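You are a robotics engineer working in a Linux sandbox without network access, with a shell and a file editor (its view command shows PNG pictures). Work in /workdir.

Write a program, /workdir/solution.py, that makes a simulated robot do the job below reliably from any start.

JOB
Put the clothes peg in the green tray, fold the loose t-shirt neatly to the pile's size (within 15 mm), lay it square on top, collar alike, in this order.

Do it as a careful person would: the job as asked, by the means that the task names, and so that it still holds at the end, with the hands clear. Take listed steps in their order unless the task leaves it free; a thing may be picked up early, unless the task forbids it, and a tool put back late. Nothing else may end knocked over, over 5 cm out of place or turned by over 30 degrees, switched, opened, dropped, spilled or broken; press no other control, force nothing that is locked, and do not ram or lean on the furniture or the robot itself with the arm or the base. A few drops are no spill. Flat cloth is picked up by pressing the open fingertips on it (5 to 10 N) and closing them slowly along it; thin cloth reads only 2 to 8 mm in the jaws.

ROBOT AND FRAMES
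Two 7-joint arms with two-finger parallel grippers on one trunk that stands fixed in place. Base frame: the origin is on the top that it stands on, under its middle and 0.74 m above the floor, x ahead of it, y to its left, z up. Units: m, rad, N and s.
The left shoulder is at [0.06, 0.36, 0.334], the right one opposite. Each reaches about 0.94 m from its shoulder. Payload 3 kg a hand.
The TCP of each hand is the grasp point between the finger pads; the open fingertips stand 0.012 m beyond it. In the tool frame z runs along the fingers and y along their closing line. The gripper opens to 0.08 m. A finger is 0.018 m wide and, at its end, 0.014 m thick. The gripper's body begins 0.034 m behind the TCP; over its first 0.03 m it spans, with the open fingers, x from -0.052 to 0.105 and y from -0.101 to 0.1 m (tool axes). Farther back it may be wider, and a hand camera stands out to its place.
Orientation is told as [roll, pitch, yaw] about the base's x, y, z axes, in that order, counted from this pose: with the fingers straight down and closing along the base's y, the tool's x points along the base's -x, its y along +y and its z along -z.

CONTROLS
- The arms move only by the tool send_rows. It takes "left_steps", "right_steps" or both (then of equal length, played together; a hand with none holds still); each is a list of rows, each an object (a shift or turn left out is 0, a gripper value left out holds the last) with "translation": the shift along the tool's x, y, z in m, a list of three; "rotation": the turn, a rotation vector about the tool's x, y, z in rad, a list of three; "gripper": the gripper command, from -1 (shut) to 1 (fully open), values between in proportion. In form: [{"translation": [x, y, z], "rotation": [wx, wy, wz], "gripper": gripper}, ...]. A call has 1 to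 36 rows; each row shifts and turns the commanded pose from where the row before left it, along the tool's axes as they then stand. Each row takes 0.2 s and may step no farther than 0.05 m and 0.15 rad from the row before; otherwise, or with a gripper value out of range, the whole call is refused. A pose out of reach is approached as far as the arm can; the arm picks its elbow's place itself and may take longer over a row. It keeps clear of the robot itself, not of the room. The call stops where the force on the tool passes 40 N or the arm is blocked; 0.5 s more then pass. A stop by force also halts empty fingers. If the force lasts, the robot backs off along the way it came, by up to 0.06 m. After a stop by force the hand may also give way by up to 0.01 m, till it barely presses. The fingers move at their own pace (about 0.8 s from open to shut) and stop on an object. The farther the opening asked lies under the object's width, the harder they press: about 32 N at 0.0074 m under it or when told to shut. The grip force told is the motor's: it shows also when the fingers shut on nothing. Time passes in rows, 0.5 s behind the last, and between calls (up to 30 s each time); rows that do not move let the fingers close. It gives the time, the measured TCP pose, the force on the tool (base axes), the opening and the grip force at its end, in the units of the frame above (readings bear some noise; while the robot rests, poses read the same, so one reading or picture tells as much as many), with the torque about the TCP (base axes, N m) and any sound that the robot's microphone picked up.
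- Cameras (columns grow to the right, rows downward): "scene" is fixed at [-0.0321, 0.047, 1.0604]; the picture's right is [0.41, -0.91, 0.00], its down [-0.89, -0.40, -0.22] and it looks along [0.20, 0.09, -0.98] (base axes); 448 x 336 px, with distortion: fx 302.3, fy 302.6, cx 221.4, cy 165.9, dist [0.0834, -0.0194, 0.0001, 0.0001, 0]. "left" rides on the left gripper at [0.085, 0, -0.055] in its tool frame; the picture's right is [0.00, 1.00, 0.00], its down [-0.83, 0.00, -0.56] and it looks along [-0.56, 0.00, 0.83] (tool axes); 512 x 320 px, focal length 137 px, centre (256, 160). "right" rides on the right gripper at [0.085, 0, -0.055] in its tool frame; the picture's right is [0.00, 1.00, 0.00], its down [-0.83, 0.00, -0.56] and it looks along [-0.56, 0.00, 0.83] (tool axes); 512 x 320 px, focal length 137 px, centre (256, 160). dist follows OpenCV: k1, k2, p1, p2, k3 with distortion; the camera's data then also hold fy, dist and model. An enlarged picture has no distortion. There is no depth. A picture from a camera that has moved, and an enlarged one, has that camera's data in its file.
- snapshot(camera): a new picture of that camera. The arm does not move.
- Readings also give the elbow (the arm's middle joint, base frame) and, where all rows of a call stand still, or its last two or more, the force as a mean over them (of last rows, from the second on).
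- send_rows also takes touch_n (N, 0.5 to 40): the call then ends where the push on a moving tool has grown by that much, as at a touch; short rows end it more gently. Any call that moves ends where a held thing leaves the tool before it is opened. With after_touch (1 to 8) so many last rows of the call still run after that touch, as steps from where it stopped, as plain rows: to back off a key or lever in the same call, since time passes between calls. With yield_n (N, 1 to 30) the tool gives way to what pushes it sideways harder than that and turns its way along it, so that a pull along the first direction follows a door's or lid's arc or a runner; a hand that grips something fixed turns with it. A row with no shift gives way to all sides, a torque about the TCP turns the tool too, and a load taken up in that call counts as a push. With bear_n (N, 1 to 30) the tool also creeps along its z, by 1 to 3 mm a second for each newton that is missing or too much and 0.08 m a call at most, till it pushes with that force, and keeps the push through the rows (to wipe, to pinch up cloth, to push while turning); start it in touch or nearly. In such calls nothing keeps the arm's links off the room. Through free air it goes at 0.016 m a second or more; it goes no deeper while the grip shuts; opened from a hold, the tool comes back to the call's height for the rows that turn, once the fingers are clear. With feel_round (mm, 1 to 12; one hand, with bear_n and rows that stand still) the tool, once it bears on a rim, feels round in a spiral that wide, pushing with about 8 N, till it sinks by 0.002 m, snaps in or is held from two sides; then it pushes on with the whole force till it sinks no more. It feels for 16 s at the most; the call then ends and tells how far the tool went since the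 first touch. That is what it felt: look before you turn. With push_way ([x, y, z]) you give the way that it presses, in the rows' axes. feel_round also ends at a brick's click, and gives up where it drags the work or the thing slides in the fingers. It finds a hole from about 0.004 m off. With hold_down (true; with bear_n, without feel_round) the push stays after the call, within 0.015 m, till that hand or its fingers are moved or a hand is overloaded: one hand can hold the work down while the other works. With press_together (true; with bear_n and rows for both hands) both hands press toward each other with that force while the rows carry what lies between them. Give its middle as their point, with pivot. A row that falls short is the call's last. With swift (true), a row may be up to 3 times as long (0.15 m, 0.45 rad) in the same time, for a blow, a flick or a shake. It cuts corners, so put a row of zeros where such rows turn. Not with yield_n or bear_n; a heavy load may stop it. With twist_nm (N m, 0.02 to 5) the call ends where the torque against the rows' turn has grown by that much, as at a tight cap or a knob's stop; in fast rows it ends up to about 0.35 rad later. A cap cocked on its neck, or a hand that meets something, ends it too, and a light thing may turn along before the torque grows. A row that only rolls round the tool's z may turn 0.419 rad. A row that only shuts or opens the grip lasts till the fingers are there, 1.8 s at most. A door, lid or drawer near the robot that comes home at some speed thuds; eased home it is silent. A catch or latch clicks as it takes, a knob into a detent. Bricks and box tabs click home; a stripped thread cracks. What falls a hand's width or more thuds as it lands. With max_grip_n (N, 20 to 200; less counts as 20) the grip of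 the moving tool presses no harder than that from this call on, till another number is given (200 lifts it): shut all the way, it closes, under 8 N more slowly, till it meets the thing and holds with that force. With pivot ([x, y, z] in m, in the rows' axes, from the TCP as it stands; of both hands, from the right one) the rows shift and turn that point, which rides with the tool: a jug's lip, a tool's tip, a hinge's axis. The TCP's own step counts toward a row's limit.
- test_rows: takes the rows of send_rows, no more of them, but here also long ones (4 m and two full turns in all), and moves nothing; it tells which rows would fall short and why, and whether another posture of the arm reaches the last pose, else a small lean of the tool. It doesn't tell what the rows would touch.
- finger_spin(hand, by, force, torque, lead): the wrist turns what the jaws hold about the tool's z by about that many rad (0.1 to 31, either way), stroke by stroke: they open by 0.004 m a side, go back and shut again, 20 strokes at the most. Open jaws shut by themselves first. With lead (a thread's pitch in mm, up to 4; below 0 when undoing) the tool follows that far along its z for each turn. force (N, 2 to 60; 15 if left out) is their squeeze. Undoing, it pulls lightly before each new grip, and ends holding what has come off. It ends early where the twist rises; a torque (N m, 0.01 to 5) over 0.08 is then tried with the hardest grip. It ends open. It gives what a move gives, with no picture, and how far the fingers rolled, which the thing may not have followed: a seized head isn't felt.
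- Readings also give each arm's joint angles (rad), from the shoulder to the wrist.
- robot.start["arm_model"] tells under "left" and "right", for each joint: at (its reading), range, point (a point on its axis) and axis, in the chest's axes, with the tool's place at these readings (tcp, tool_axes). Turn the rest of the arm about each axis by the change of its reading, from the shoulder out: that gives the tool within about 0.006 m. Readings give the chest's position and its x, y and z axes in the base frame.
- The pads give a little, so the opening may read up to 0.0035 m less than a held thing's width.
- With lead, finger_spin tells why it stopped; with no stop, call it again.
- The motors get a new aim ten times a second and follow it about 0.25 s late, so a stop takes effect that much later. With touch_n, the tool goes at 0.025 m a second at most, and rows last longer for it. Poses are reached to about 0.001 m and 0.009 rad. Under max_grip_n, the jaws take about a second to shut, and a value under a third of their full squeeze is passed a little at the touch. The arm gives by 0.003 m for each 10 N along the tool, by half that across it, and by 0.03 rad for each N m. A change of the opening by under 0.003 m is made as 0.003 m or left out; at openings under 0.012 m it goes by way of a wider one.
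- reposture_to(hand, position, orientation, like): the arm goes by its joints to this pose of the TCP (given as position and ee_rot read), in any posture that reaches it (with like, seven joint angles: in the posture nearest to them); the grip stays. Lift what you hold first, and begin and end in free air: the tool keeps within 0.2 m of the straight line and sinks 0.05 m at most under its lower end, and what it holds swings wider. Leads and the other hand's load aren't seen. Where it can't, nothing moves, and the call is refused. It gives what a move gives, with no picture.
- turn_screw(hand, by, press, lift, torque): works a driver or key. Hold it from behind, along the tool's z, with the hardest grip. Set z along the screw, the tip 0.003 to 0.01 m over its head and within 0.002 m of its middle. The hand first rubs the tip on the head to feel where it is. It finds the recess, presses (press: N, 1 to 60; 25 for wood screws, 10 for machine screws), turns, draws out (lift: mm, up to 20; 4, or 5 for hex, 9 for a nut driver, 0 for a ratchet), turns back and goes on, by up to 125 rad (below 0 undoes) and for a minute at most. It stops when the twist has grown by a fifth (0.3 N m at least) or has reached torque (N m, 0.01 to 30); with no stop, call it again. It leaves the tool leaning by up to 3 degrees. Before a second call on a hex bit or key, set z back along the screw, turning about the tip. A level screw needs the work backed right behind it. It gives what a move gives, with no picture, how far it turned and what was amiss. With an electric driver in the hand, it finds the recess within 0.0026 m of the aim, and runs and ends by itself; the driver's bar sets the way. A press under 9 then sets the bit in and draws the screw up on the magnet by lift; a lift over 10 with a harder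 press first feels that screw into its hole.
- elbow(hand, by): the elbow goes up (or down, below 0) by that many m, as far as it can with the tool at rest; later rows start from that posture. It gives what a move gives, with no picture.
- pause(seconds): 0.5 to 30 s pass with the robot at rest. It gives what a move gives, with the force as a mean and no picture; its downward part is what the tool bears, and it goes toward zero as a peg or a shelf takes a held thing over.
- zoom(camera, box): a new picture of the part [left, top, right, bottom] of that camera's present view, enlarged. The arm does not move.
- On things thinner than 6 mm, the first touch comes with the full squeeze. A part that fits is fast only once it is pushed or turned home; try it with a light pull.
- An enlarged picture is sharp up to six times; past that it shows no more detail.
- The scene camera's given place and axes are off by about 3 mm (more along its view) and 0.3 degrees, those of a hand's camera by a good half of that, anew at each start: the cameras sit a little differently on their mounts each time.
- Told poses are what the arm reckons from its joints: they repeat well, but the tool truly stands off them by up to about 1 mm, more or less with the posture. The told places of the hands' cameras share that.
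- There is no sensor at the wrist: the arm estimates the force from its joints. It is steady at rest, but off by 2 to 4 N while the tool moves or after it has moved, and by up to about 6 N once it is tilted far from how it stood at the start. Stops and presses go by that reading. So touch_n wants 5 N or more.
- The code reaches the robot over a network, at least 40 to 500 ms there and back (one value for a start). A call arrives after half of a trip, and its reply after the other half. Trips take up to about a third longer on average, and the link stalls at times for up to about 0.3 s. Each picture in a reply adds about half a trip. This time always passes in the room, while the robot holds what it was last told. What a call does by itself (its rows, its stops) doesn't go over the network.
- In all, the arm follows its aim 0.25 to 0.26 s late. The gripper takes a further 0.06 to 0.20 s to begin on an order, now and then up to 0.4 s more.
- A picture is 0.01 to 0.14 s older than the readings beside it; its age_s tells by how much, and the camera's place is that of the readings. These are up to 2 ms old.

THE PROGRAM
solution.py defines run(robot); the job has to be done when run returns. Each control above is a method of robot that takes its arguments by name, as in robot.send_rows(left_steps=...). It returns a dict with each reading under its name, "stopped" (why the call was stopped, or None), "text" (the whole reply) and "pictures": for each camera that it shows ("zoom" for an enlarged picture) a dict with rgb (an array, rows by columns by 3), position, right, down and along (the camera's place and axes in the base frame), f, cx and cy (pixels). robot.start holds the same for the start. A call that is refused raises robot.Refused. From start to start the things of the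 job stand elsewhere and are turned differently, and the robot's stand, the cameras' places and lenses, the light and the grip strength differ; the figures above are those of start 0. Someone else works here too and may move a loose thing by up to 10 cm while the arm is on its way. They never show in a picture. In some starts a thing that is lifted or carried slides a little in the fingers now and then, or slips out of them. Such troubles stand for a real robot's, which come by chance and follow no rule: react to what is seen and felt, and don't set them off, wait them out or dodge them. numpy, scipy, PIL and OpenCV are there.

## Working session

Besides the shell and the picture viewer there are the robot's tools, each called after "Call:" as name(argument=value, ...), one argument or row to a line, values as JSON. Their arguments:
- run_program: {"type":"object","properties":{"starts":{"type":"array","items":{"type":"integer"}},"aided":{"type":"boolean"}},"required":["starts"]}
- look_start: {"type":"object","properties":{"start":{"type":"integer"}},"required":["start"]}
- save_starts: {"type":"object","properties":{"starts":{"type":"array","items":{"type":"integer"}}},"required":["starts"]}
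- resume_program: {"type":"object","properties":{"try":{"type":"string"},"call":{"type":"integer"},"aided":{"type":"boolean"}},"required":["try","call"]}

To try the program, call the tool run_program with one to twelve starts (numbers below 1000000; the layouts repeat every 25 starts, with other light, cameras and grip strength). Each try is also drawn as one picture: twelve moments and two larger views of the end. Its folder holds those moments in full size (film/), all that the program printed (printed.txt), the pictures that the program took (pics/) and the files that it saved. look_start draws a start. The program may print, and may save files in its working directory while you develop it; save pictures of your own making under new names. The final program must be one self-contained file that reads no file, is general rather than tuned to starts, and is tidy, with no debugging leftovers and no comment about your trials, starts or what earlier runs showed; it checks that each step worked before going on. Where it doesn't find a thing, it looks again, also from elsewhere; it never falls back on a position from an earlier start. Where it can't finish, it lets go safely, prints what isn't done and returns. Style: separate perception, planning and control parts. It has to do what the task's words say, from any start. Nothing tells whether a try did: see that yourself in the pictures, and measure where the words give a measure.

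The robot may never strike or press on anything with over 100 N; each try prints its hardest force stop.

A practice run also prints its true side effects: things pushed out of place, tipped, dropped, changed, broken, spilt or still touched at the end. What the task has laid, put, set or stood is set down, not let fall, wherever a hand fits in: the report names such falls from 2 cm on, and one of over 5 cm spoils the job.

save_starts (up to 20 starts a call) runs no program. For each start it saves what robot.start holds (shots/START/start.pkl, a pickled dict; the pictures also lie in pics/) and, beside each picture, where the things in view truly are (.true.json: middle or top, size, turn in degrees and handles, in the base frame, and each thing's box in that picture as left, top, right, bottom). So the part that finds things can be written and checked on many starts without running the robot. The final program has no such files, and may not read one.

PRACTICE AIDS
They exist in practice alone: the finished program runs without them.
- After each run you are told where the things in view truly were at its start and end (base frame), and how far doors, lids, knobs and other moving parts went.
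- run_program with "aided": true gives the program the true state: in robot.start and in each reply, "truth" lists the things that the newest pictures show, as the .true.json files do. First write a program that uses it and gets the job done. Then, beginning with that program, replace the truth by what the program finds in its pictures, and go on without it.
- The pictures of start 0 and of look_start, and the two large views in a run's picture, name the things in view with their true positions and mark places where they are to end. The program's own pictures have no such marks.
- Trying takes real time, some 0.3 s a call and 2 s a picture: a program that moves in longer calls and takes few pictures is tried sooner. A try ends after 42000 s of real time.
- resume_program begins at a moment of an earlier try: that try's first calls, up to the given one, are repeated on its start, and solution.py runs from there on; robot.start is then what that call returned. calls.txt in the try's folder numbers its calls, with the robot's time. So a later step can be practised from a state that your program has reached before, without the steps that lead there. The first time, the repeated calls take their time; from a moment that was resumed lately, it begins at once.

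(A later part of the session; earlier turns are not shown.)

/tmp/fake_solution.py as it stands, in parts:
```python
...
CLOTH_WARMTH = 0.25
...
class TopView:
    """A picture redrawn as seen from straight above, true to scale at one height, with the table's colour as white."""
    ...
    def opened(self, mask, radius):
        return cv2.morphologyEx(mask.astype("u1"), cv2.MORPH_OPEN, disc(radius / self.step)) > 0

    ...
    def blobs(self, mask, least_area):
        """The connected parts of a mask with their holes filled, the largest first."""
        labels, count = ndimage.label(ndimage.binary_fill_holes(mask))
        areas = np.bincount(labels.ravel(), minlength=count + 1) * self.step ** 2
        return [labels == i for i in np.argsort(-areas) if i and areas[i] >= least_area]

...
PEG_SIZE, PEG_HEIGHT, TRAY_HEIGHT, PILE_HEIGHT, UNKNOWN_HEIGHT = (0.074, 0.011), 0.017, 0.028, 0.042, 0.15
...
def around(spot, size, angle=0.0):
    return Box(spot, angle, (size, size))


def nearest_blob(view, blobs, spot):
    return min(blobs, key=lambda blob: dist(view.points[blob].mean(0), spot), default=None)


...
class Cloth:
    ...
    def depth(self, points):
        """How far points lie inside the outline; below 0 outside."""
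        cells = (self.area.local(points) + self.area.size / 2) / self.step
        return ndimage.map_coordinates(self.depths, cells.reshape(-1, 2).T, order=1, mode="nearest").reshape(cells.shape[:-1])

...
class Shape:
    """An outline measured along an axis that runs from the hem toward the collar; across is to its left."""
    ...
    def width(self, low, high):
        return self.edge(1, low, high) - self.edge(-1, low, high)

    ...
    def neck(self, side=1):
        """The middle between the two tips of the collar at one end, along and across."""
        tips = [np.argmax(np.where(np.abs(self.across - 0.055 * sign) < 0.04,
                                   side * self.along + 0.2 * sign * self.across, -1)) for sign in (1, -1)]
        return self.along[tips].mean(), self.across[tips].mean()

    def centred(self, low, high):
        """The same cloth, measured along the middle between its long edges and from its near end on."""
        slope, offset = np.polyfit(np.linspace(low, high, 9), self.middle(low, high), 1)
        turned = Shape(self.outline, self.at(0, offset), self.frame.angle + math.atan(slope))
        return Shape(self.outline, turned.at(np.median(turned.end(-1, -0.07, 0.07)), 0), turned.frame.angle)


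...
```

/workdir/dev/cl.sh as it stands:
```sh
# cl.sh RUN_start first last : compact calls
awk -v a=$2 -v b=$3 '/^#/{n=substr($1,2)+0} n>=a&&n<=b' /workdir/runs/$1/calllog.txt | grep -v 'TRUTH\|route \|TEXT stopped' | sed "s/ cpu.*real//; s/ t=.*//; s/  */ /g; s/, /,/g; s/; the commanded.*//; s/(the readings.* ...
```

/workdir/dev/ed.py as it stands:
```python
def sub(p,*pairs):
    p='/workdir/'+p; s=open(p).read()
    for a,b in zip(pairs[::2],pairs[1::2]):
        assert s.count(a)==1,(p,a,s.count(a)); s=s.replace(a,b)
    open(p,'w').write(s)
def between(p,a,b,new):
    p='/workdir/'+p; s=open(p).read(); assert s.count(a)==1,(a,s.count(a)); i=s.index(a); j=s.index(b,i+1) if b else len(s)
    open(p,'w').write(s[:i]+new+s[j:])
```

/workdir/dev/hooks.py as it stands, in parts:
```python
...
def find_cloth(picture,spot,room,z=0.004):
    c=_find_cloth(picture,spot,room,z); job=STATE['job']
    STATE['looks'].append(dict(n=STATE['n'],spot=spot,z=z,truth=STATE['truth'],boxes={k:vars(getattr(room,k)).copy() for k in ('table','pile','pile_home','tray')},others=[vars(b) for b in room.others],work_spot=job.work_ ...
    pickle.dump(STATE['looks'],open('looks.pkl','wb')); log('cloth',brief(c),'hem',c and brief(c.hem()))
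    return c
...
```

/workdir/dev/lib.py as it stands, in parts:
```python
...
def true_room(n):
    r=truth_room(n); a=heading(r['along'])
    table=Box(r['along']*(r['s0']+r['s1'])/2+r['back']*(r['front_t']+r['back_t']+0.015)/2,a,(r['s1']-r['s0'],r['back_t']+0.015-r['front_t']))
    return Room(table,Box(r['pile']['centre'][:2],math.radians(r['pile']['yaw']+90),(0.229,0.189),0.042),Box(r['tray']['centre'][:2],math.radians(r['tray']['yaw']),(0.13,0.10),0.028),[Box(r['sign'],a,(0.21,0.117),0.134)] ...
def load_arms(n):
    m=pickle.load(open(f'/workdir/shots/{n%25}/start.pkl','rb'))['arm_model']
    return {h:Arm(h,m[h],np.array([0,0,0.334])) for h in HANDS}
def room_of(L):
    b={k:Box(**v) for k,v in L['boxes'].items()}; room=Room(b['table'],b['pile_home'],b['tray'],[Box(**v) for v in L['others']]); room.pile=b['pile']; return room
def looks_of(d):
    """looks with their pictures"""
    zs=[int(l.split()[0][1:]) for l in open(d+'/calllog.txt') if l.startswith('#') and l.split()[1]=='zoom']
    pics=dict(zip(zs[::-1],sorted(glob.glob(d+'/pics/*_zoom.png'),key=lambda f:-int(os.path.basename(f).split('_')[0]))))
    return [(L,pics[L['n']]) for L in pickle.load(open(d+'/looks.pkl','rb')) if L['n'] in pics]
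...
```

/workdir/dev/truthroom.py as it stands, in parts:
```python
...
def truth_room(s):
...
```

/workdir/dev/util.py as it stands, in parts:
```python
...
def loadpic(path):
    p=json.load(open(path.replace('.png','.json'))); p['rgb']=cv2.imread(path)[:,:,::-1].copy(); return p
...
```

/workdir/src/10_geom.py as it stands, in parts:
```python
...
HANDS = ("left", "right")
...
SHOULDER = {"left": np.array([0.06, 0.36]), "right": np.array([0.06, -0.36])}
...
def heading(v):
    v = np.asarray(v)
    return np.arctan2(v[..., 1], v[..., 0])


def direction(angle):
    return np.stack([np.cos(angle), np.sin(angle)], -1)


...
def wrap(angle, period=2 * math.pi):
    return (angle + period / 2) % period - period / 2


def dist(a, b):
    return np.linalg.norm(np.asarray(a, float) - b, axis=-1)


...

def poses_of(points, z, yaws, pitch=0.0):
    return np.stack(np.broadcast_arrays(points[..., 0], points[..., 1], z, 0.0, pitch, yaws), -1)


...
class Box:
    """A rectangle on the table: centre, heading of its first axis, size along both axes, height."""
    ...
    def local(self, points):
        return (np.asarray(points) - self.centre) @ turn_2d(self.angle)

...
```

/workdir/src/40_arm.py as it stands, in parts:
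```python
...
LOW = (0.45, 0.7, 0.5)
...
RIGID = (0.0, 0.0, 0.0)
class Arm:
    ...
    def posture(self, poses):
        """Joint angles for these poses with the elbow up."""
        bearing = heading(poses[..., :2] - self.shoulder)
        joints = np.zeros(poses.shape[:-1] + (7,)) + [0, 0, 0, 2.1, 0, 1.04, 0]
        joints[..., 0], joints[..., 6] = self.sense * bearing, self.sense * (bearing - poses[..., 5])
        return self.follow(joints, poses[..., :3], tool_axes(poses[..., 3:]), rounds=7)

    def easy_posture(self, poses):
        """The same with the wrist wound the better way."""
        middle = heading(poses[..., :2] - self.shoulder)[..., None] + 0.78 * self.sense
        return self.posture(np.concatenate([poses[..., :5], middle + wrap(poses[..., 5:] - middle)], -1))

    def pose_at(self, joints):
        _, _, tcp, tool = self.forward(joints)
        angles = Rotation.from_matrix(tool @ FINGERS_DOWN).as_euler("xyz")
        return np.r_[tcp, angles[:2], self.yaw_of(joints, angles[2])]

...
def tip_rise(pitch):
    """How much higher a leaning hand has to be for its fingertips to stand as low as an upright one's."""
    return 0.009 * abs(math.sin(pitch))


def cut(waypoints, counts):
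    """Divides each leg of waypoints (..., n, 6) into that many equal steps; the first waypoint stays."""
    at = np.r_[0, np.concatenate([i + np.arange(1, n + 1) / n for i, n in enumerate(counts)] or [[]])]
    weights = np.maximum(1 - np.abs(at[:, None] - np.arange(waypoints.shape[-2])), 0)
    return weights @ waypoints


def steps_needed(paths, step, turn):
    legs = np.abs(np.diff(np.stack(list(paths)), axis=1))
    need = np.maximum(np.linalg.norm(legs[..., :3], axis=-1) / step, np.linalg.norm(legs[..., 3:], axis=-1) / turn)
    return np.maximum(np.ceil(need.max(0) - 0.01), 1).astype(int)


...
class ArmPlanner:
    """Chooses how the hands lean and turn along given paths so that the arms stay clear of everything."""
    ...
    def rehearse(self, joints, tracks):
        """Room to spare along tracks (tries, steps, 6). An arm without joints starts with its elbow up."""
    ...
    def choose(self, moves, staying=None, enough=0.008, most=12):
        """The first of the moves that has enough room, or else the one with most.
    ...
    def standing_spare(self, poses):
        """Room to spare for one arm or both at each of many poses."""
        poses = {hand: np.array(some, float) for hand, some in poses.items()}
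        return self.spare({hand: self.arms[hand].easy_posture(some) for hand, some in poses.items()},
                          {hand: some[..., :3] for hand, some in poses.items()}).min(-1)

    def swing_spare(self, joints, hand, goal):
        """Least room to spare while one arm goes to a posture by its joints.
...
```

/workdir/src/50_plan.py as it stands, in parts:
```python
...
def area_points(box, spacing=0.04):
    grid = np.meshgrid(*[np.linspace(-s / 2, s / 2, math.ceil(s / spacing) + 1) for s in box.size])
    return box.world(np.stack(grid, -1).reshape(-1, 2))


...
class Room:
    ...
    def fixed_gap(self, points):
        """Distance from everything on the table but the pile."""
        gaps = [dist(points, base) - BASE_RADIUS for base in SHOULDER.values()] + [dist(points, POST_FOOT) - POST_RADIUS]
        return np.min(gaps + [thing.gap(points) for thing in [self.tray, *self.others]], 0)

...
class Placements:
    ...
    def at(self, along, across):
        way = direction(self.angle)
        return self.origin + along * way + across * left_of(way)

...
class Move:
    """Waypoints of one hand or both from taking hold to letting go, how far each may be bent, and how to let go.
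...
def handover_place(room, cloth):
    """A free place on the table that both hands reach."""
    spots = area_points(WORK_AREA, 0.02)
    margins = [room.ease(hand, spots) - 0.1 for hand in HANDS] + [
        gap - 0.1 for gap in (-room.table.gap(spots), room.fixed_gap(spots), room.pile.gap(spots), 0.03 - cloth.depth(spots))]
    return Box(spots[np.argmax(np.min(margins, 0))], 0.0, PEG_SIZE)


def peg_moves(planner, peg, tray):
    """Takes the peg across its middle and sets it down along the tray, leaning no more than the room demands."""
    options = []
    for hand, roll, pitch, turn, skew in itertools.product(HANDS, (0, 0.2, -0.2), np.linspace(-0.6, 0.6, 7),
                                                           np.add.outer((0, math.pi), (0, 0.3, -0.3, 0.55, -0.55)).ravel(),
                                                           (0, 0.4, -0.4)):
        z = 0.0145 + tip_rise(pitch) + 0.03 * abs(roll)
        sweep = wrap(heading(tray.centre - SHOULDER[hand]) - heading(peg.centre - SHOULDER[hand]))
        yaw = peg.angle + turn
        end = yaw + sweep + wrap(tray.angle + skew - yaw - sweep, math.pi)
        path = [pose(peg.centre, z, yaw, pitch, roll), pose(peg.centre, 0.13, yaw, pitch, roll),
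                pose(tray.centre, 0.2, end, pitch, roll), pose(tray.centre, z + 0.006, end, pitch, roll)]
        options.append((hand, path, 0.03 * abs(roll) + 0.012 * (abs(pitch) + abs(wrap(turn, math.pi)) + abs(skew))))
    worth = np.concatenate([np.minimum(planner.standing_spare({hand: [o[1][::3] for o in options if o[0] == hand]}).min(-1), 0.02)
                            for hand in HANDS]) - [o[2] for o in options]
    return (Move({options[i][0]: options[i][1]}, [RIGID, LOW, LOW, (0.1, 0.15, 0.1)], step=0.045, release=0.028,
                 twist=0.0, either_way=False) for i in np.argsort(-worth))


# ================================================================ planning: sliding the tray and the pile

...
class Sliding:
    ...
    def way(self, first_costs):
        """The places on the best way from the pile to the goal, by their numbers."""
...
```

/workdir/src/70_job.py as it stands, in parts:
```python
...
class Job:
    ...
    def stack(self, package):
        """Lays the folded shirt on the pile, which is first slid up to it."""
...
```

View /workdir/runs/062_start118/film.png

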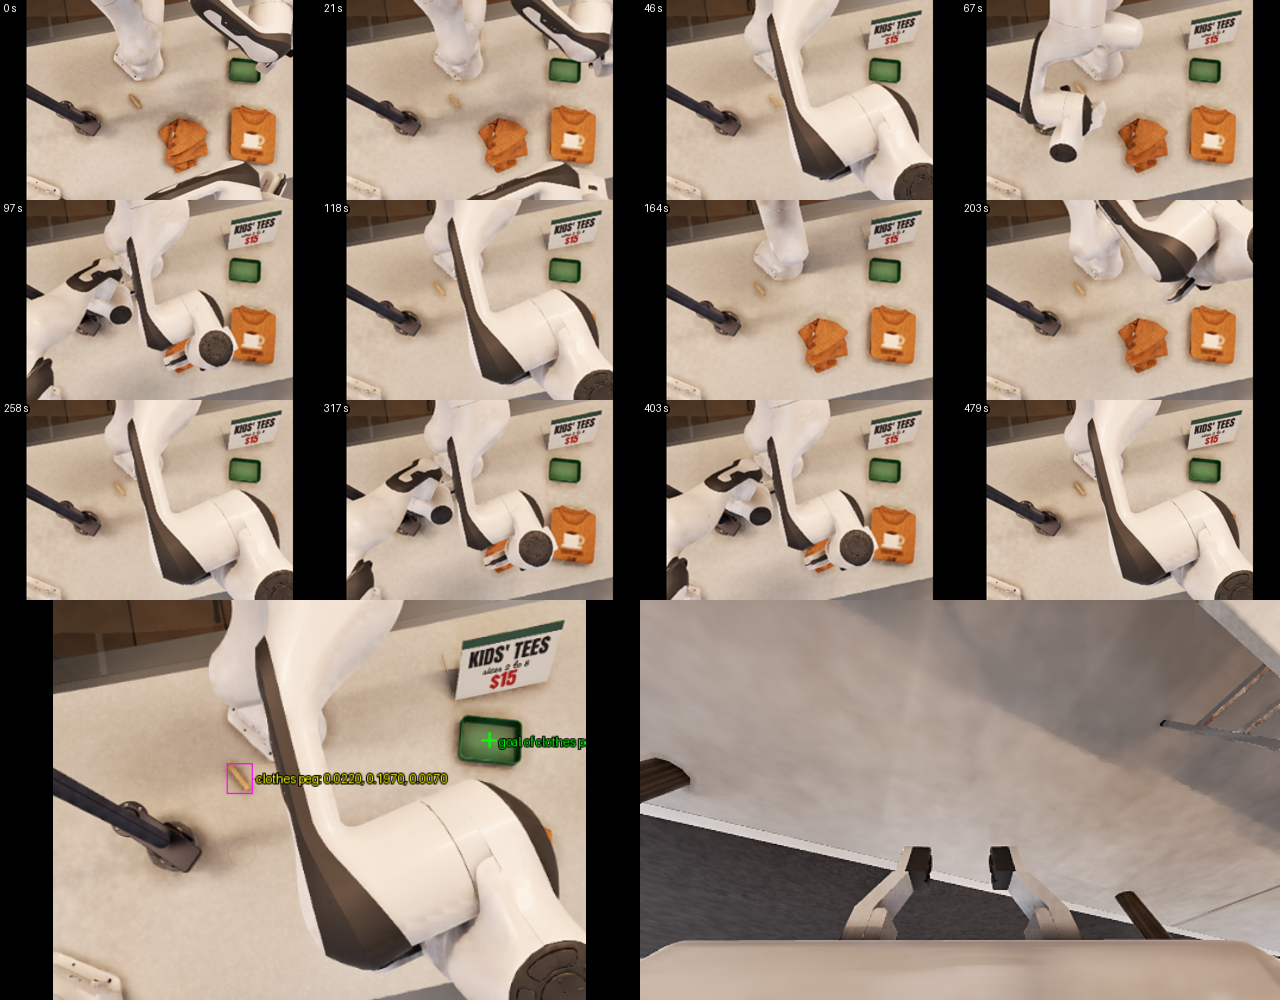

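```bash
cd /workdir/dev; J=" " C=220 sh cl.sh 062_start118 51 55; grep -A2 'send_rows' ../runs/062_start118/calllog.txt | grep 'TEXT' | cut -c1-220 | head -12; grep 'peg_in\|shut\|STOPPED' ../runs/062_start118/log.txt | cut -c1-80 | tr '\n' ';' | cut -c1-1500; python3 - <<'EOF'
from truthroom import *
for s in range(25):
    try: r=truth_room(s)
    except Exception as e: print(s,'--'); continue
    print(s,np.round(r['peg']['centre'][:2],2),r['peg']['yaw'],end='; ')
EOF
```

```text
#51 send_rows 3 1.1s
 right p=[0.0272,0.1938,0.069] rot=[0.016,0.63,-0.662] F=[0.6,1.1,-0.3] w=0.035 g=0.0 J=[1.408,0.469,0.208,2.231,1.511,0.379,0.819]
 TEXT right hand out of reach,approached as far as the arm can: row 3 (row 3: the arm would meet the robot's body; short by 0.012 m and 0.052 rad)
#52 send_rows 4 0.7s
 right p=[0.0271,0.1939,0.0693] rot=[0.016,0.629,-0.663] F=[0.7,1.2,-0.3] w=0.035 g=0.1 J=[1.408,0.469,0.208,2.231,1.515,0.377,0.817]
 TEXT right hand out of reach,approached as far as the arm can: row 1 (row 1: the arm would meet the robot's body; short by 0.013 m and 0.017 rad)
#53 send_rows 1 0.8s
 right p=[0.0271,0.1939,0.0692] rot=[0.016,0.629,-0.663] F=[0.6,1.1,-0.3] w=0.04 g=0.0 J=[1.408,0.469,0.208,2.231,1.515,0.377,0.817]
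[53 2m] ! carry_peg the fingers got no hold of the peg
[53 2m] > set_down [0.343 0.157]
#54 send_rows 1 0.9s
 left p=[0.4069,0.1226,0.3001] rot=[0.0,0.0,-0.599] F=[-0.7,-0.4,-0.5] w=0.035 g=0.0 J=[0.578,-0.347,0.021,2.527,0.009,0.962,-0.005]
#55 send_rows 1 0.8s
 right p=[0.0271,0.1939,0.0692] rot=[0.016,0.629,-0.663] F=[0.7,1.1,-0.4] w=0.035 g=0.0 J=[1.408,0.469,0.208,2.231,1.515,0.377,0.817]
    TEXT right hand out of reach, approached as far as the arm can: row 3 (row 3: the arm would meet the robot's body; short by 0.012 m and 0.052 rad)
    TEXT right hand out of reach, approached as far as the arm can: row 1 (row 1: the arm would meet the robot's body; short by 0.013 m and 0.017 rad)
    TEXT right hand out of reach, approached as far as the arm can: row 2 (row 2: the arm would meet the robot's body; short by 0.017 m and 0.052 rad)
    TEXT right hand out of reach, approached as far as the arm can: row 3 (row 3: the arm would meet the robot's body; short by 0.014 m and 0.052 rad)
    TEXT right hand out of reach, approached as far as the arm can: row 4 (row 4: the arm would meet the robot's body; short by 0.019 m and 0.105 rad)
    TEXT right hand out of reach, approached as far as the arm can: row 3 (row 3: the arm would meet the robot's body; short by 0.015 m and 0.07 rad)
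    TEXT right hand out of reach, approached as far as the arm can: row 3 (row 3: the arm would meet the robot's body; short by 0.012 m and 0.052 rad)
    TEXT right hand out of reach, approached as far as the arm can: row 3 (row 3: the arm would meet the robot's body; short by 0.017 m and 0.07 rad)
[28 1m] < peg_in Box([0.11  0.188],161,[0.074 0.011]);[32 1m] < peg_in Box([0.105 0.19 ],161,[0.074 0.011]);[35 1m] shut {'left': '0/-0N'};[43 1m] < peg_in Box([0.025 0.198],161,[0.074 0.011]);[50 2m] < peg_in Box([0.021 0.199],161,[0.074 0.011]);[61 2m] < peg_in Box([0.026 0.196],160,[0.074 0.011]);[68 3m] < peg_in Box([0.02  0.199],162,[0.074 0.011]);[77 3m] < peg_in None;[81 3m] < peg_in Box([0.023 0.195],161,[0.074 0.011]);[89 4m] < peg_in Box([0.021 0.199],161,[0.074 0.011]);[99 4m] < peg_in None;[103 4m] < peg_in Box([0.023 0.2  ],163,[0.074 0.011]);[113 5m] < peg_in None;[117 5m] < peg_in None;[121 5m] < peg_in None;[125 5m] < peg_in None;[128 5m] < peg_in Box([0.042 0.193],162,[0.074 0.011]);[135 5m] < peg_in Box([0.02  0.198],162,[0.074 0.011]);[139 6m] < peg_in Box([0.021 0.199],162,[0.074 0.011]);[148 6m] < peg_in Box([0.025 0.198],162,[0.074 0.011]);[155 6m] < peg_in Box([0.02  0.199],162,[0.074 0.011]);[165 7m] < peg_in Box([0.025 0.197],161,[0.074 0.011]);[172 7m] < peg_in Box([0.021 0.198],161,[0.074 0.011]);[181 7m] < peg_in None;[185 7m] < peg_in Box([0.022 0.195],161,[0.074 0.011]);[193 8m] < peg_in Box([0.021 0.199],162,[0.074 0.011]);[203 8m] < peg_in None;[207 8m] < peg_in Box([0.023 0.2  ],163,[0.074 0.011]);[217 9m] < peg_in None;[221 9m] < peg_in None;[225 9m] < peg_in None;[229 9m] < peg_in None;
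0 [ 0.1  -0.01] -30.0; 1 [0.28 0.04] 170.0; 2 [0.13 0.13] 110.0; 3 [ 0.15 -0.01] -112.0; 4 [ 0.28 -0.05] -136.0; 5 [ 0.23 -0.02] -17.0; 6 [ 0.13 -0.01] -15.0; 7 [0.13 0.02] 80.0; 8 [0.09 0.2 ] -95.0; 9 [ 0.12 -0.  ] -87.0; 10 [0.13 0.11] -106.0; 11 [ 0.09 -0.03] -164.0; 12 [0.13 0.  ] -87.0; 13 [0.12 0.08] -98.0; 14 [0.13 0.14] 176.0; 15 [ 0.1  -0.22] 77.0; 16 [0.13 0.03] 113.0; 17 [ 0.11 -0.03] 49.0; 18 [0.11 0.19] -19.0; 19 [0.12 0.19] -162.0; 20 [ 0.13 -0.09] -62.0; 21 [ 0.19 -0.03] 89.0; 22 [0.13 0.09] 160.0; 23 [0.18 0.01] 108.0; 24 [0.21 0.08] -26.0; 
```

```bash
cd /workdir/dev; grep -l 'no hold of the peg' ../runs/*/log.txt | cut -d/ -f3 | tr '\n' ' '; echo; ls ../runs | grep -c start; grep -l 'carry_peg' ../runs/*/log.txt | wc -l; cat > /tmp/e.py <<'EOF'
import sys; sys.path.insert(0,'/workdir/dev')
from ed import *
between('src/50_plan.py','def peg_moves(','# ================================================================ planning: sliding','''def peg_moves(planner, peg, place, tries=4000):
    """Takes the peg across and sets it down along a place; no more askew, leaning or off its middle than the room demands."""
    shares = planner.random.uniform(-1, 1, (5, tries)) * (planner.random.random((5, tries)) < 0.7)
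    roll, pitch, turn, skew, offset = shares * np.array([0.25, 0.7, 0.6, 0.4, 0.024])[:, None]
    yaw = peg.angle + turn + math.pi * (np.arange(tries) % 2)
    z, paths, worths = 0.0145 + tip_rise(pitch) + 0.03 * np.abs(roll), [], []
    for hand in HANDS:
        sweep = wrap(heading(place.centre - SHOULDER[hand]) - heading(peg.centre - SHOULDER[hand]))
        end = yaw + sweep + wrap(place.angle + skew - yaw - sweep, math.pi) * place.size.any()
        grip, goal = peg.centre + offset[:, None] * direction(yaw - turn), place.centre + offset[:, None] * direction(end)
        stops = ((grip, z, yaw), (grip, 0.13, yaw), (goal, 0.2, end), (goal, z + 0.006, end))
        paths.append(np.stack([poses_of(*stop, pitch, roll) for stop in stops], 1))
        spare = planner.standing_spare({hand: paths[-1][:, [0, 1, 3]]}) + [0, 0.015, 0]
        worths.append(np.minimum(spare.min(-1), 0.02) - np.array([0.007, 0.008, 0.007, 0.005, 0.006]) @ np.abs(shares))
    return (Move({HANDS[i // tries]: paths[i // tries][i % tries]}, [RIGID, LOW, LOW, (0.1, 0.15, 0.1)], step=0.045,
                 release=0.028, twist=0.0, either_way=False) for i in np.argsort(-np.concatenate(worths)))


''')
sub('src/50_plan.py','''    """A free place on the table that both hands reach."""''','''    """A free spot on the table that both hands reach, as a box without size."""''','0.0, PEG_SIZE)\n\n\ndef peg_moves','0.0, (0, 0))\n\n\ndef peg_moves')
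sub('src/10_geom.py','''def poses_of(points, z, yaws, pitch=0.0):
    return np.stack(np.broadcast_arrays(points[..., 0], points[..., 1], z, 0.0, pitch, yaws), -1)''','''def poses_of(points, z, yaws, pitch=0.0, roll=0.0):
    return np.stack(np.broadcast_arrays(points[..., 0], points[..., 1], z, roll, pitch, yaws), -1)''')
sub('src/40_arm.py','0.009 * abs(math.sin(pitch))','0.009 * np.abs(np.sin(pitch))')
EOF
python3 /tmp/e.py; cat > t9.py <<'EOF'
from lib import *
rnd=np.random.default_rng(int(sys.argv[1]))
class C: depth=lambda s,p:0.11-dist(p,s.c)
for n in map(int,sys.argv[1:]):
    room=true_room(n); T=truth_room(n); P=ArmPlanner(load_arms(n),room); c=C(); c.c=np.array(T['heap']['centre'][:2]); out=[]; t=time.time()
    for k in range(6):
        while True:
            peg=Box(np.array(T['peg']['centre'][:2])+(k>0)*rnd.uniform(.05,.1)*direction(rnd.uniform(1.5,4.8)),math.radians(T['peg']['yaw']),PEG_SIZE)
            if k==0 or (room.fixed_gap(area_points(peg,.01)).min()>0.005 and c.depth(peg.centre)<0): break
        res=''
        for place in (room.tray,handover_place(room,c)):
            try:
                m,r,idle=P.choose(peg_moves(P,peg,place),enough=0.004,most=6); sp=P.rehearse(idle,{h:cut(p[None],steps_needed(r.values(),0.07,0.35)) for h,p in r.items()}).min(); res+=list(r)[0][0]+'%d'%(sp*1000)
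                if sp>0: break
            except NoRoom: res+='x'
        out.append(res+('' if res[-1]!='x' and sp>0 else str(peg.centre.round(2))))
    print(n,'%.0fs'%(time.time()-t),*out,flush=True)
EOF
export OMP_NUM_THREADS=1; (timeout 200 python3 t9.py 0 2 3 6 7 8 9 10 15 24 1 > /tmp/a.txt 2>&1 &  timeout 200 python3 t9.py 11 12 13 14 16 17 18 19 20 21 23 > /tmp/b.txt 2>&1; wait); cat /tmp/a.txt /tmp/b.txt
```

```text
031_start19 031_start2 031_start4 049_start34 049_start5 051_start32 051_start34 052_start57 060_start106 060_start108 062_start118 
163
72
0 5s l21 l19 l20 l22 l23 l22
2 16s l12 l-3r9 l4 l4 l-2r15 l4
3 13s l11 l12 l-3r10 l20 l2 l11
6 6s l18 l21 l22 l17 l26 l9
7 27s l2 l5 l1 xr11 xl11 l-3l21
8 20s l1 l6 l7 r2 l9 xr0[-0.    0.21]
9 33s xl22 xl18 xl17 l-2l21 xl17 l1
10 10s l16 l23 l13 l3 l13 l7
15 10s l16 l16 l7 l10 l23 l17
24 4s r31 r23 r23 r25 r22 l20
1 4s r42 r41 r20 r28 r27 r42
11 12s l6 l10 l24 l-4x[ 0.   -0.07] l15 l16
12 16s l17 xr14 l11 l8 l1 l2
13 15s l5 xr12 l10 l7 xr4 l9
14 13s l5 xr22 l-3r17 l10 r-4r10 xr14
16 10s l7 l10 l0 l5 l4 l11
17 29s l1 l-1l21 l7 xl20 xl0 l2
18 23s l4 l-2r9 l14 xx[0.08 0.25] xr0[0.05 0.22] l5
19 26s xr18 xx[0.11 0.27] xx[0.07 0.25] xr0[0.11 0.24] xr16 xr18
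20 15s l21 l4 l6 l3 l3 l17
21 6s r9 r5 r8 r11 r18 r13
23 5s r20 r22 r13 r19 r12 r13
```

```bash
cd /workdir/dev; cat > /tmp/e.py <<'EOF'
import sys; sys.path.insert(0,'/workdir/dev')
from ed import *
between('src/40_arm.py','    def easy_posture(','    def pose_at(','''    def easy_posture(self, path):
        """The same for the poses of a path, with the wrist wound the better way."""
        short = heading(path[..., :2] - self.shoulder) + 0.78 * self.sense - path[..., 5]
        winding = np.round(short.mean(-1) / (2 * math.pi))
        return self.posture(path + np.multiply.outer(winding, [[0, 0, 0, 0, 0, 2 * math.pi]]))

''')
between('src/40_arm.py','    def standing_spare(','    def swing_spare(','''    def standing_spare(self, paths):
        """Room to spare for one arm or both at each waypoint of paths."""
        return self.spare({hand: self.arms[hand].easy_posture(path) for hand, path in paths.items()},
                          {hand: path[..., :3] for hand, path in paths.items()}).min(-1)

''')
EOF
python3 /tmp/e.py; sed -i 's/range(6)/range(3)/' t9.py; export OMP_NUM_THREADS=1; (timeout 200 python3 t9.py 9 7 8 2 > /tmp/a.txt 2>&1 &  timeout 200 python3 t9.py 19 17 18 14 > /tmp/b.txt 2>&1; wait); cat /tmp/a.txt /tmp/b.txt; cat sv.py pv.py; python3 sv.py 062:112 062:113 062:114 062:115 062:116 062:119 062:120 062:121
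```

```text
9 16s xl22 xl23 l-1l20
7 14s l2 xr17 l6
8 15s l1 l-5r13 l0
2 3s l12 l8 l20
19 16s xr17 xx[0.11 0.26] r-3r19
17 17s l1 l7 xr1
18 7s l4 l0 l20
14 7s l5 l5 l-5r17
from lib import *
T=[]; z=float(os.environ.get('Z',0.046)); step=0.001
for a in sys.argv[1:]:
    r,s,*k=a.split(':'); d=glob.glob(f'/workdir/runs/{r}_start{s}')+glob.glob(f'/workdir/runs/{r}_start{s}_*')
    LL=[x for x in looks_of(d[0]) if x[0]['stage']=='stack']
    for L,f in ([LL[int(i)] for i in k[0].split(',')] if k else LL):
        p=loadpic(f); pile=room_of(L).pile; v=TopView(p,around(pile.centre,0.32,pile.angle),z,step)
        im=np.ascontiguousarray(np.clip(v.tint*190,0,255).astype('u1')[::-1,::-1,::-1]); px=lambda q:(int((0.16-q[1])/step),int((0.16-q[0])/step))
        tp=Box(**L['true_pile']) if L.get('true_pile') else pile
        cv2.polylines(im,[np.array([px(q) for q in pile.local(Box(tp.centre,tp.angle,(0.229,0.189)).corners())])],True,(0,0,0),1)
        t=L['truth']
        if t:
            for q,col in zip(t['own_corners']+[t['neck']]+t['corners'],[(255,0,0)]*2+[(0,160,0)]*2+[(255,0,255)]+[(0,0,0)]*4): cv2.circle(im,px(pile.local(np.array(q[:2]))),3,col,-1)
        cv2.drawMarker(im,px(pile.local(np.array(p['position'][:2]))),(255,255,0),0,10)
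        cv2.putText(im,f"{r}:{s}:{L['n']} h{p['position'][2]:.2f}",(2,12),0,0.45,(0,0,0),1); T.append(im[:320,:320])
W=min(int(os.environ.get('W',4)),len(T)); T+=[T[0]*0]*(-len(T)%W)
cv2.imwrite('/tmp/t.png',np.vstack([np.hstack(T[i:i+W]) for i in range(0,len(T),W)]))
# strips (with shoulder grips) and packages of a run, in the strip's frame
from lib import *
import re
T=[]; step=0.001
for a in sys.argv[1:]:
    r,s=a.split(':'); d=glob.glob(f'/workdir/runs/{r}_start{s}')[0]; log=open(d+'/log.txt').read(); LL={L['n']:(L,f) for L,f in looks_of(d) if L['stage']!='stack'}
    for m in re.finditer(r'\[(\d+) \d+m\] shape Shape\(Box\(\[(.*?)\],(-?\d+).*\n.*\n?.*strip_fault.*\n(?:.*choose .*? (\{.*\}))?',log):
        n=int(m[1]); fr=Box([float(x) for x in m[2].split()],math.radians(int(m[3])),(0,0)); later=[k for k in LL if k>n]
        if not m[4] or not later: continue
        ims=[]
        for k,c,h in ((n,0.37,0.18),(min(later),0.1,0.28)):
            L,f=LL[k]; area=Box(fr.world([c,0]),fr.angle,(h,0.26)); v=TopView(loadpic(f),area,0.012,step)
            im=np.ascontiguousarray(np.clip(v.tint*190,0,255).astype('u1')[::-1,::-1,::-1]); px=lambda q:(int((0.13-area.local(q)[1])/step),int((h/2-area.local(q)[0])/step))
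            if k==n:
                for hand,(g,e) in eval(m[4]).items(): cv2.circle(im,px(g),4,(255,0,0) if hand=='left' else (0,0,255),1)
                sh=re.findall(r"'(l|r)\w+': '(\d+)/",log[m.end():].split('cloth')[0]); cv2.putText(im,f"{s} "+' '.join(a+b for a,b in sh),(2,12),0,0.45,(0,0,0),1)
            ims.append(im[:int(h*1000),:256])
        T.append(np.vstack(ims))
W=min(int(os.environ.get('W',7)),len(T)); T+=[T[0]*0]*(-len(T)%W)
cv2.imwrite('/tmp/t.png',np.vstack([np.hstack(T[i:i+W]) for i in range(0,len(T),W)]))
```

View /tmp/t.png

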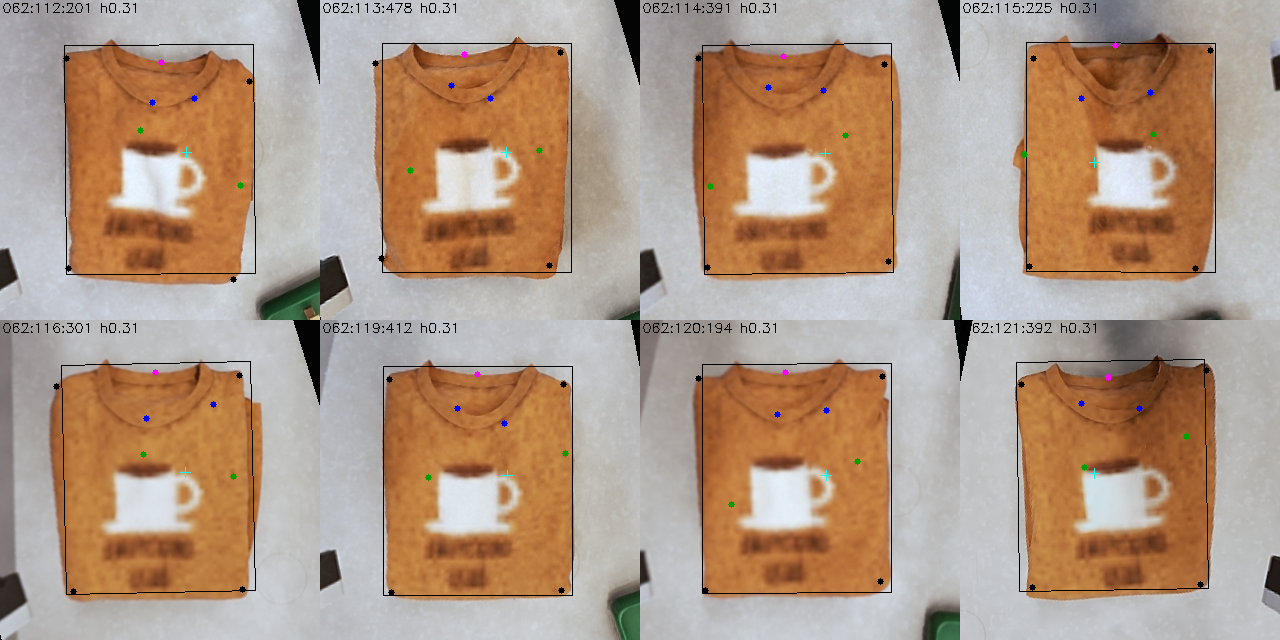

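```bash
cd /workdir/dev; for s in 114 116; do grep TRUTH ../runs/062_start$s/calllog.txt | tail -1 | cut -c1-700; done; for s in 112 113 114 115 116 117 119 120 121; do echo -n "$s: "; grep '_fault\|shape Shape' ../runs/062_start$s/log.txt | grep '_fault' | sed 's/.*< //; s/_fault//' | tr '\n' ' '; echo; done; python3 pv.py 062:114 062:116 062:117 062:121
```

```text
    TRUTH {'name': 'orange t-shirt', 'centre': [0.659, 0.371, 0.055], 'corners': [[0.518, 0.33, 0.053], [0.709, 0.251, 0.058], [0.781, 0.418, 0.059], [0.599, 0.496, 0.066]], 'top_z': 0.074, 'own_corners': [[0.573, 0.382, 0.058], [0.599, 0.43, 0.048], [0.65, 0.432, 0.051], [0.638, 0.288, 0.057]], 'lies_open': 0.29, 'neck': [0.55, 0.409, 0.043]}
    TRUTH {'name': 'orange t-shirt', 'centre': [0.615, 0.324, 0.054], 'corners': [[0.576, 0.199, 0.06], [0.733, 0.268, 0.062], [0.645, 0.462, 0.057], [0.483, 0.378, 0.042]], 'top_z': 0.075, 'own_corners': [[0.577, 0.386, 0.054], [0.633, 0.425, 0.048], [0.68, 0.366, 0.051], [0.589, 0.35, 0.056]], 'lies_open': 0.3, 'neck': [0.567, 0.431, 0.043]}
112: strip 0.010 package 0.010 stack 0.008 
113: strip 0.010 package 0.010 strip 0.008 package 0.009 stack 0.008 
114: strip 0.005 package 0.013 strip 0.011 package 0.004 stack 0.012 
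115: strip 0.010 package 0.010 stack 0.008 
116: strip 0.006 package 0.006 stack 0.014 
117: strip 0.005 package 0.027 strip 0.019 strip 0.002 package 0.016 
119: strip 0.007 package 0.009 stack 0.006 
120: strip 0.008 package 0.006 stack 0.011 
121: strip 0.010 package 0.023 strip 0.008 package 0.010 stack 0.006 
```

View /tmp/t.png

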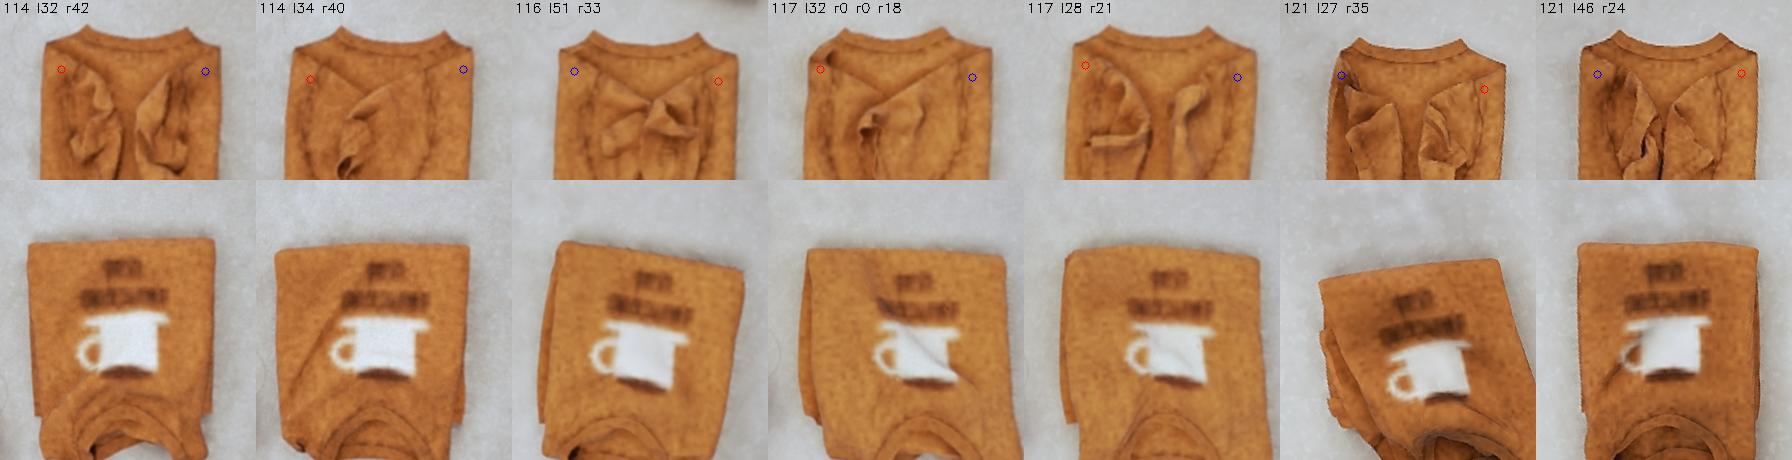

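```bash
cd /workdir/dev; cat > sz.py <<'EOF'
from lib import *
import re
for a in sys.argv[1:]:
  for d in sorted(glob.glob(f'/workdir/runs/{a}_start*')):
    log=open(d+'/log.txt').read(); s=d.split('start')[1]
    if not os.path.exists(d+'/looks.pkl'): continue
    LL=looks_of(d); by={L['n']:(L,f) for L,f in LL if L['stage']!='stack'}; mm=lambda *v:' '.join('%d'%round(1000*x) for x in v)
    for m in re.finditer(r'\[(\d+) \d+m\] shape Shape\(Box\(\[(.*?)\],(-?\d+).*\n(?:.*truth.*\n)?.*(strip|package)_fault (.*)',log):
        L,f=by[int(m[1])]; c=find_cloth(loadpic(f),L['spot'],room_of(L),L['z']); sh=Shape(c.outline,[float(x) for x in m[2].split()],math.radians(int(m[3])))
        if m[4]=='strip':
            st=sh.centred(.03,.36); print(s,'strip W',mm(np.ptp(st.across)),'w',mm(*st.width(.02,.38)[::2]),'neck',mm(*st.neck()),end=' | ' if float(m[5])<=0.0125 else '\n')
        else:
            p=Shape(sh.outline,sh.at(np.median(sh.end(1,-.07,.07)),0),sh.frame.angle+math.pi).centred(.03,.17)
            print('pkg W',mm(np.ptp(p.across)),'L',mm(p.along.max()),'sq',mm(np.ptp(p.end(-1,-.07,.07))),'neck',mm(*p.neck()),'turn %.0f'%math.degrees(wrap(p.frame.angle-sh.frame.angle+math.pi)),'fold at',mm(np.median(sh.end(1,-.07,.07))))
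    for L,f in LL:
        if L['stage']=='stack':
            pile=room_of(L).pile; v=TopView(loadpic(f),around(pile.centre,.5,pile.angle),.056,0.001); b=nearest_blob(v,v.blobs(v.opened(v.warmth>CLOTH_WARMTH,.003),.01),pile.centre); P=v.local[b]
            print('    ',s,'STACK',mm(*np.ptp(P,axis=0)),'lo',mm(*(P.min(0)+pile.size/2)),'hi',mm(*(P.max(0)-pile.size/2)),'pile',mm(*pile.size))
EOF
OMP_NUM_THREADS=1 python3 sz.py 062
```

```text
112 strip W 179 w 170 175 176 177 175 neck 433 -1 | pkg W 183 L 234 sq 3 neck 229 14 turn 0 fold at 182
     112 STACK 233 183 lo -5 3 hi 0 -4 pile 228 190
113 strip W 179 w 171 177 177 172 172 neck 435 -10 | pkg W 182 L 235 sq 4 neck 231 14 turn -1 fold at 186
113 strip W 181 w 172 177 181 174 173 neck 431 -3 | pkg W 182 L 232 sq 6 neck 231 -6 turn 0 fold at 178
     113 STACK 232 187 lo -1 8 hi 3 5 pile 229 190
114 strip W 184 w 173 182 184 177 180 neck 435 -3 | pkg W 186 L 226 sq 3 neck 224 19 turn 2 fold at 182
114 strip W 189 w 172 180 184 184 183 neck 434 -14 | pkg W 192 L 231 sq 5 neck 226 5 turn -0 fold at 179
     114 STACK 229 199 lo -2 -3 hi 1 6 pile 226 190
115 strip W 179 w 170 171 178 176 172 neck 427 -4 | pkg W 183 L 217 sq 3 neck 213 -5 turn -1 fold at 173
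     115 STACK 236 193 lo -3 3 hi 7 8 pile 227 189
116 strip W 182 w 172 178 179 181 179 neck 431 5 | pkg W 194 L 230 sq 6 neck 227 -9 turn -4 fold at 172
     116 STACK 229 203 lo -3 -5 hi 0 10 pile 226 188
117 strip W 188 w 170 183 185 186 183 neck 434 6 | pkg W 218 L 227 sq 10 neck 225 29 turn 3 fold at 172
117 strip W 170 w 163 170 169 166 161 neck 434 4
117 strip W 191 w 170 182 185 186 187 neck 433 3 | pkg W 207 L 235 sq 11 neck 229 22 turn 3 fold at 171
119 strip W 181 w 169 179 180 177 176 neck 426 -8 | pkg W 182 L 222 sq 6 neck 219 -7 turn 0 fold at 176
     119 STACK 228 183 lo -2 2 hi 0 -3 pile 225 188
120 strip W 179 w 172 175 175 171 168 neck 430 -7 | pkg W 183 L 236 sq 5 neck 229 -9 turn -0 fold at 172
     120 STACK 227 188 lo -1 5 hi 2 7 pile 224 187
121 strip W 179 w 166 171 173 174 175 neck 429 7 | pkg W 214 L 234 sq 21 neck 230 32 turn 17 fold at 162
121 strip W 181 w 175 179 178 177 178 neck 432 -3 | pkg W 181 L 234 sq 6 neck 232 2 turn 2 fold at 179
     121 STACK 234 192 lo -2 3 hi 6 7 pile 226 189
```

```bash
cd /workdir/dev; grep -B8 'no hold of the shirt' ../runs/062_start113/log.txt | cut -c1-170 | tail -9; echo; grep -B14 'fold could not' ../runs/062_start119/log.txt | cut -c1-170; grep -h '\] !\|STOPPED' ../runs/062_start11[2-79]/log.txt ../runs/062_start12[01]/log.txt | cut -c1-150
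```

```text
[240 46m] way 1 0.0s ['left'] [[424, 223, 231]]
[248 46m] shear [-12.   3.] 3 miss 3 3
[248 46m] < see_pile Box([0.424 0.22 ],-126,[0.226 0.194])
[248 46m] < drag_pile True
[248 46m] choose [0.001, 0.007] 2 {'left': ([0.369, 0.038], [0.553, 0.273]), 'right': ([0.255, 0.13], [0.435, 0.359])}
[254 47m] shut {'left': '23/8N', 'right': '19/8N'}
[259 48m] shut {'left': '23/10N', 'right': '0/8N'}
[264 50m] shut {'right': '0/9N'}
[264 50m] ! fold_and_stack the fingers got no hold of the shirt

[245 57m] cloth Cloth([0.334 0.092],area 0.139,print False,whole True) hem ([ 0.099 -0.022],[ 0.363 -0.17 ])
[245 57m] flat? True Shape(Box([ 0.229 -0.092],61,[0. 0.])) neck [ 0.428 -0.   ] sides [0.155 0.155 0.191 0.157 0.16  0.209]
[245 57m] < lay_flat Shape(Box([ 0.229 -0.092],61,[0. 0.]))
[245 57m] choose [-0.01, 0.009] 2 {'left': ([0.122, -0.016], [0.21, -0.064]), 'right': ([0.237, 0.263], [0.36, 0.196])}
[249 57m] > set_down  [0.343 0.157]
[257 58m] cloth Cloth([0.334 0.092],area 0.140,print False,whole True) hem ([ 0.1   -0.022],[ 0.365 -0.168])
[257 58m] choose [-0.015, 0.009] 2 {'left': ([0.122, -0.016], [0.21, -0.064]), 'right': ([0.237, 0.263], [0.36, 0.196])}
[261 58m] > set_down  [0.343 0.157]
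[269 59m] cloth Cloth([0.334 0.093],area 0.140,print False,whole True) hem ([ 0.1   -0.022],[ 0.365 -0.169])
[269 59m] choose [-0.008, 0.004, -0.007, 0.001] 4 {'left': ([0.122, -0.016], [0.21, -0.064]), 'right': ([0.237, 0.263], [0.36, 0.196])}
[274 59m] shut {'left': '0/2N', 'right': '38/6N'}
[279 60m] shut {'left': '17/4N'}
[280 61m] > set_down  [0.343 0.157]
[288 62m] cloth Cloth([0.354 0.074],area 0.117,print False,whole True) hem ([ 0.106 -0.002],[ 0.361 -0.168])
[288 62m] ! fold_and_stack a fold could not be made
[264 50m] ! fold_and_stack the fingers got no hold of the shirt
[168 31m] ! fold_and_stack the t-shirt was not folded across neatly
[32 1m] STOPPED send_rows stopped in row 4 (left hand): the force on the tool passed its limit at 40 N (the readings are from after the stop); the com
[62 5m] STOPPED send_rows stopped in row 4 (right hand): the held thing left the tool; the commanded pose is now the measured one
[62 5m] ! hang_and_spread what was carried did not get to its place
[144 28m] ! lay_by_hem there is no room for the arms to make a move
[27 1m] ! carry_peg there is no room for the arms to make a move
[72 3m] STOPPED send_rows stopped in row 6 (left hand): the force on the tool passed its limit at 40 N (the readings are from after the stop); the com
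[217 36m] ! fold_and_stack the t-shirt was not folded across neatly
[290 53m] STOPPED send_rows stopped in row 22 (left hand): the held thing left the tool; the commanded pose is now the measured one
[290 53m] ! hang_and_spread what was carried did not get to its place
[408 79m] ! lay_by_hem what was carried did not get to its place
[553 106m] ! fold_and_stack the sides were not folded in neatly
[709 125m] ! fold_and_stack the t-shirt was not folded across neatly
[28 1m] ! carry_peg there is no room for the arms to make a move
[113 23m] STOPPED send_rows stopped in row 3 (left hand): the held thing left the tool; the commanded pose is now the measured one
[113 23m] ! hang_and_spread what was carried did not get to its place
[288 62m] ! fold_and_stack a fold could not be made
[202 38m] ! fold_and_stack the t-shirt was not folded across neatly
```

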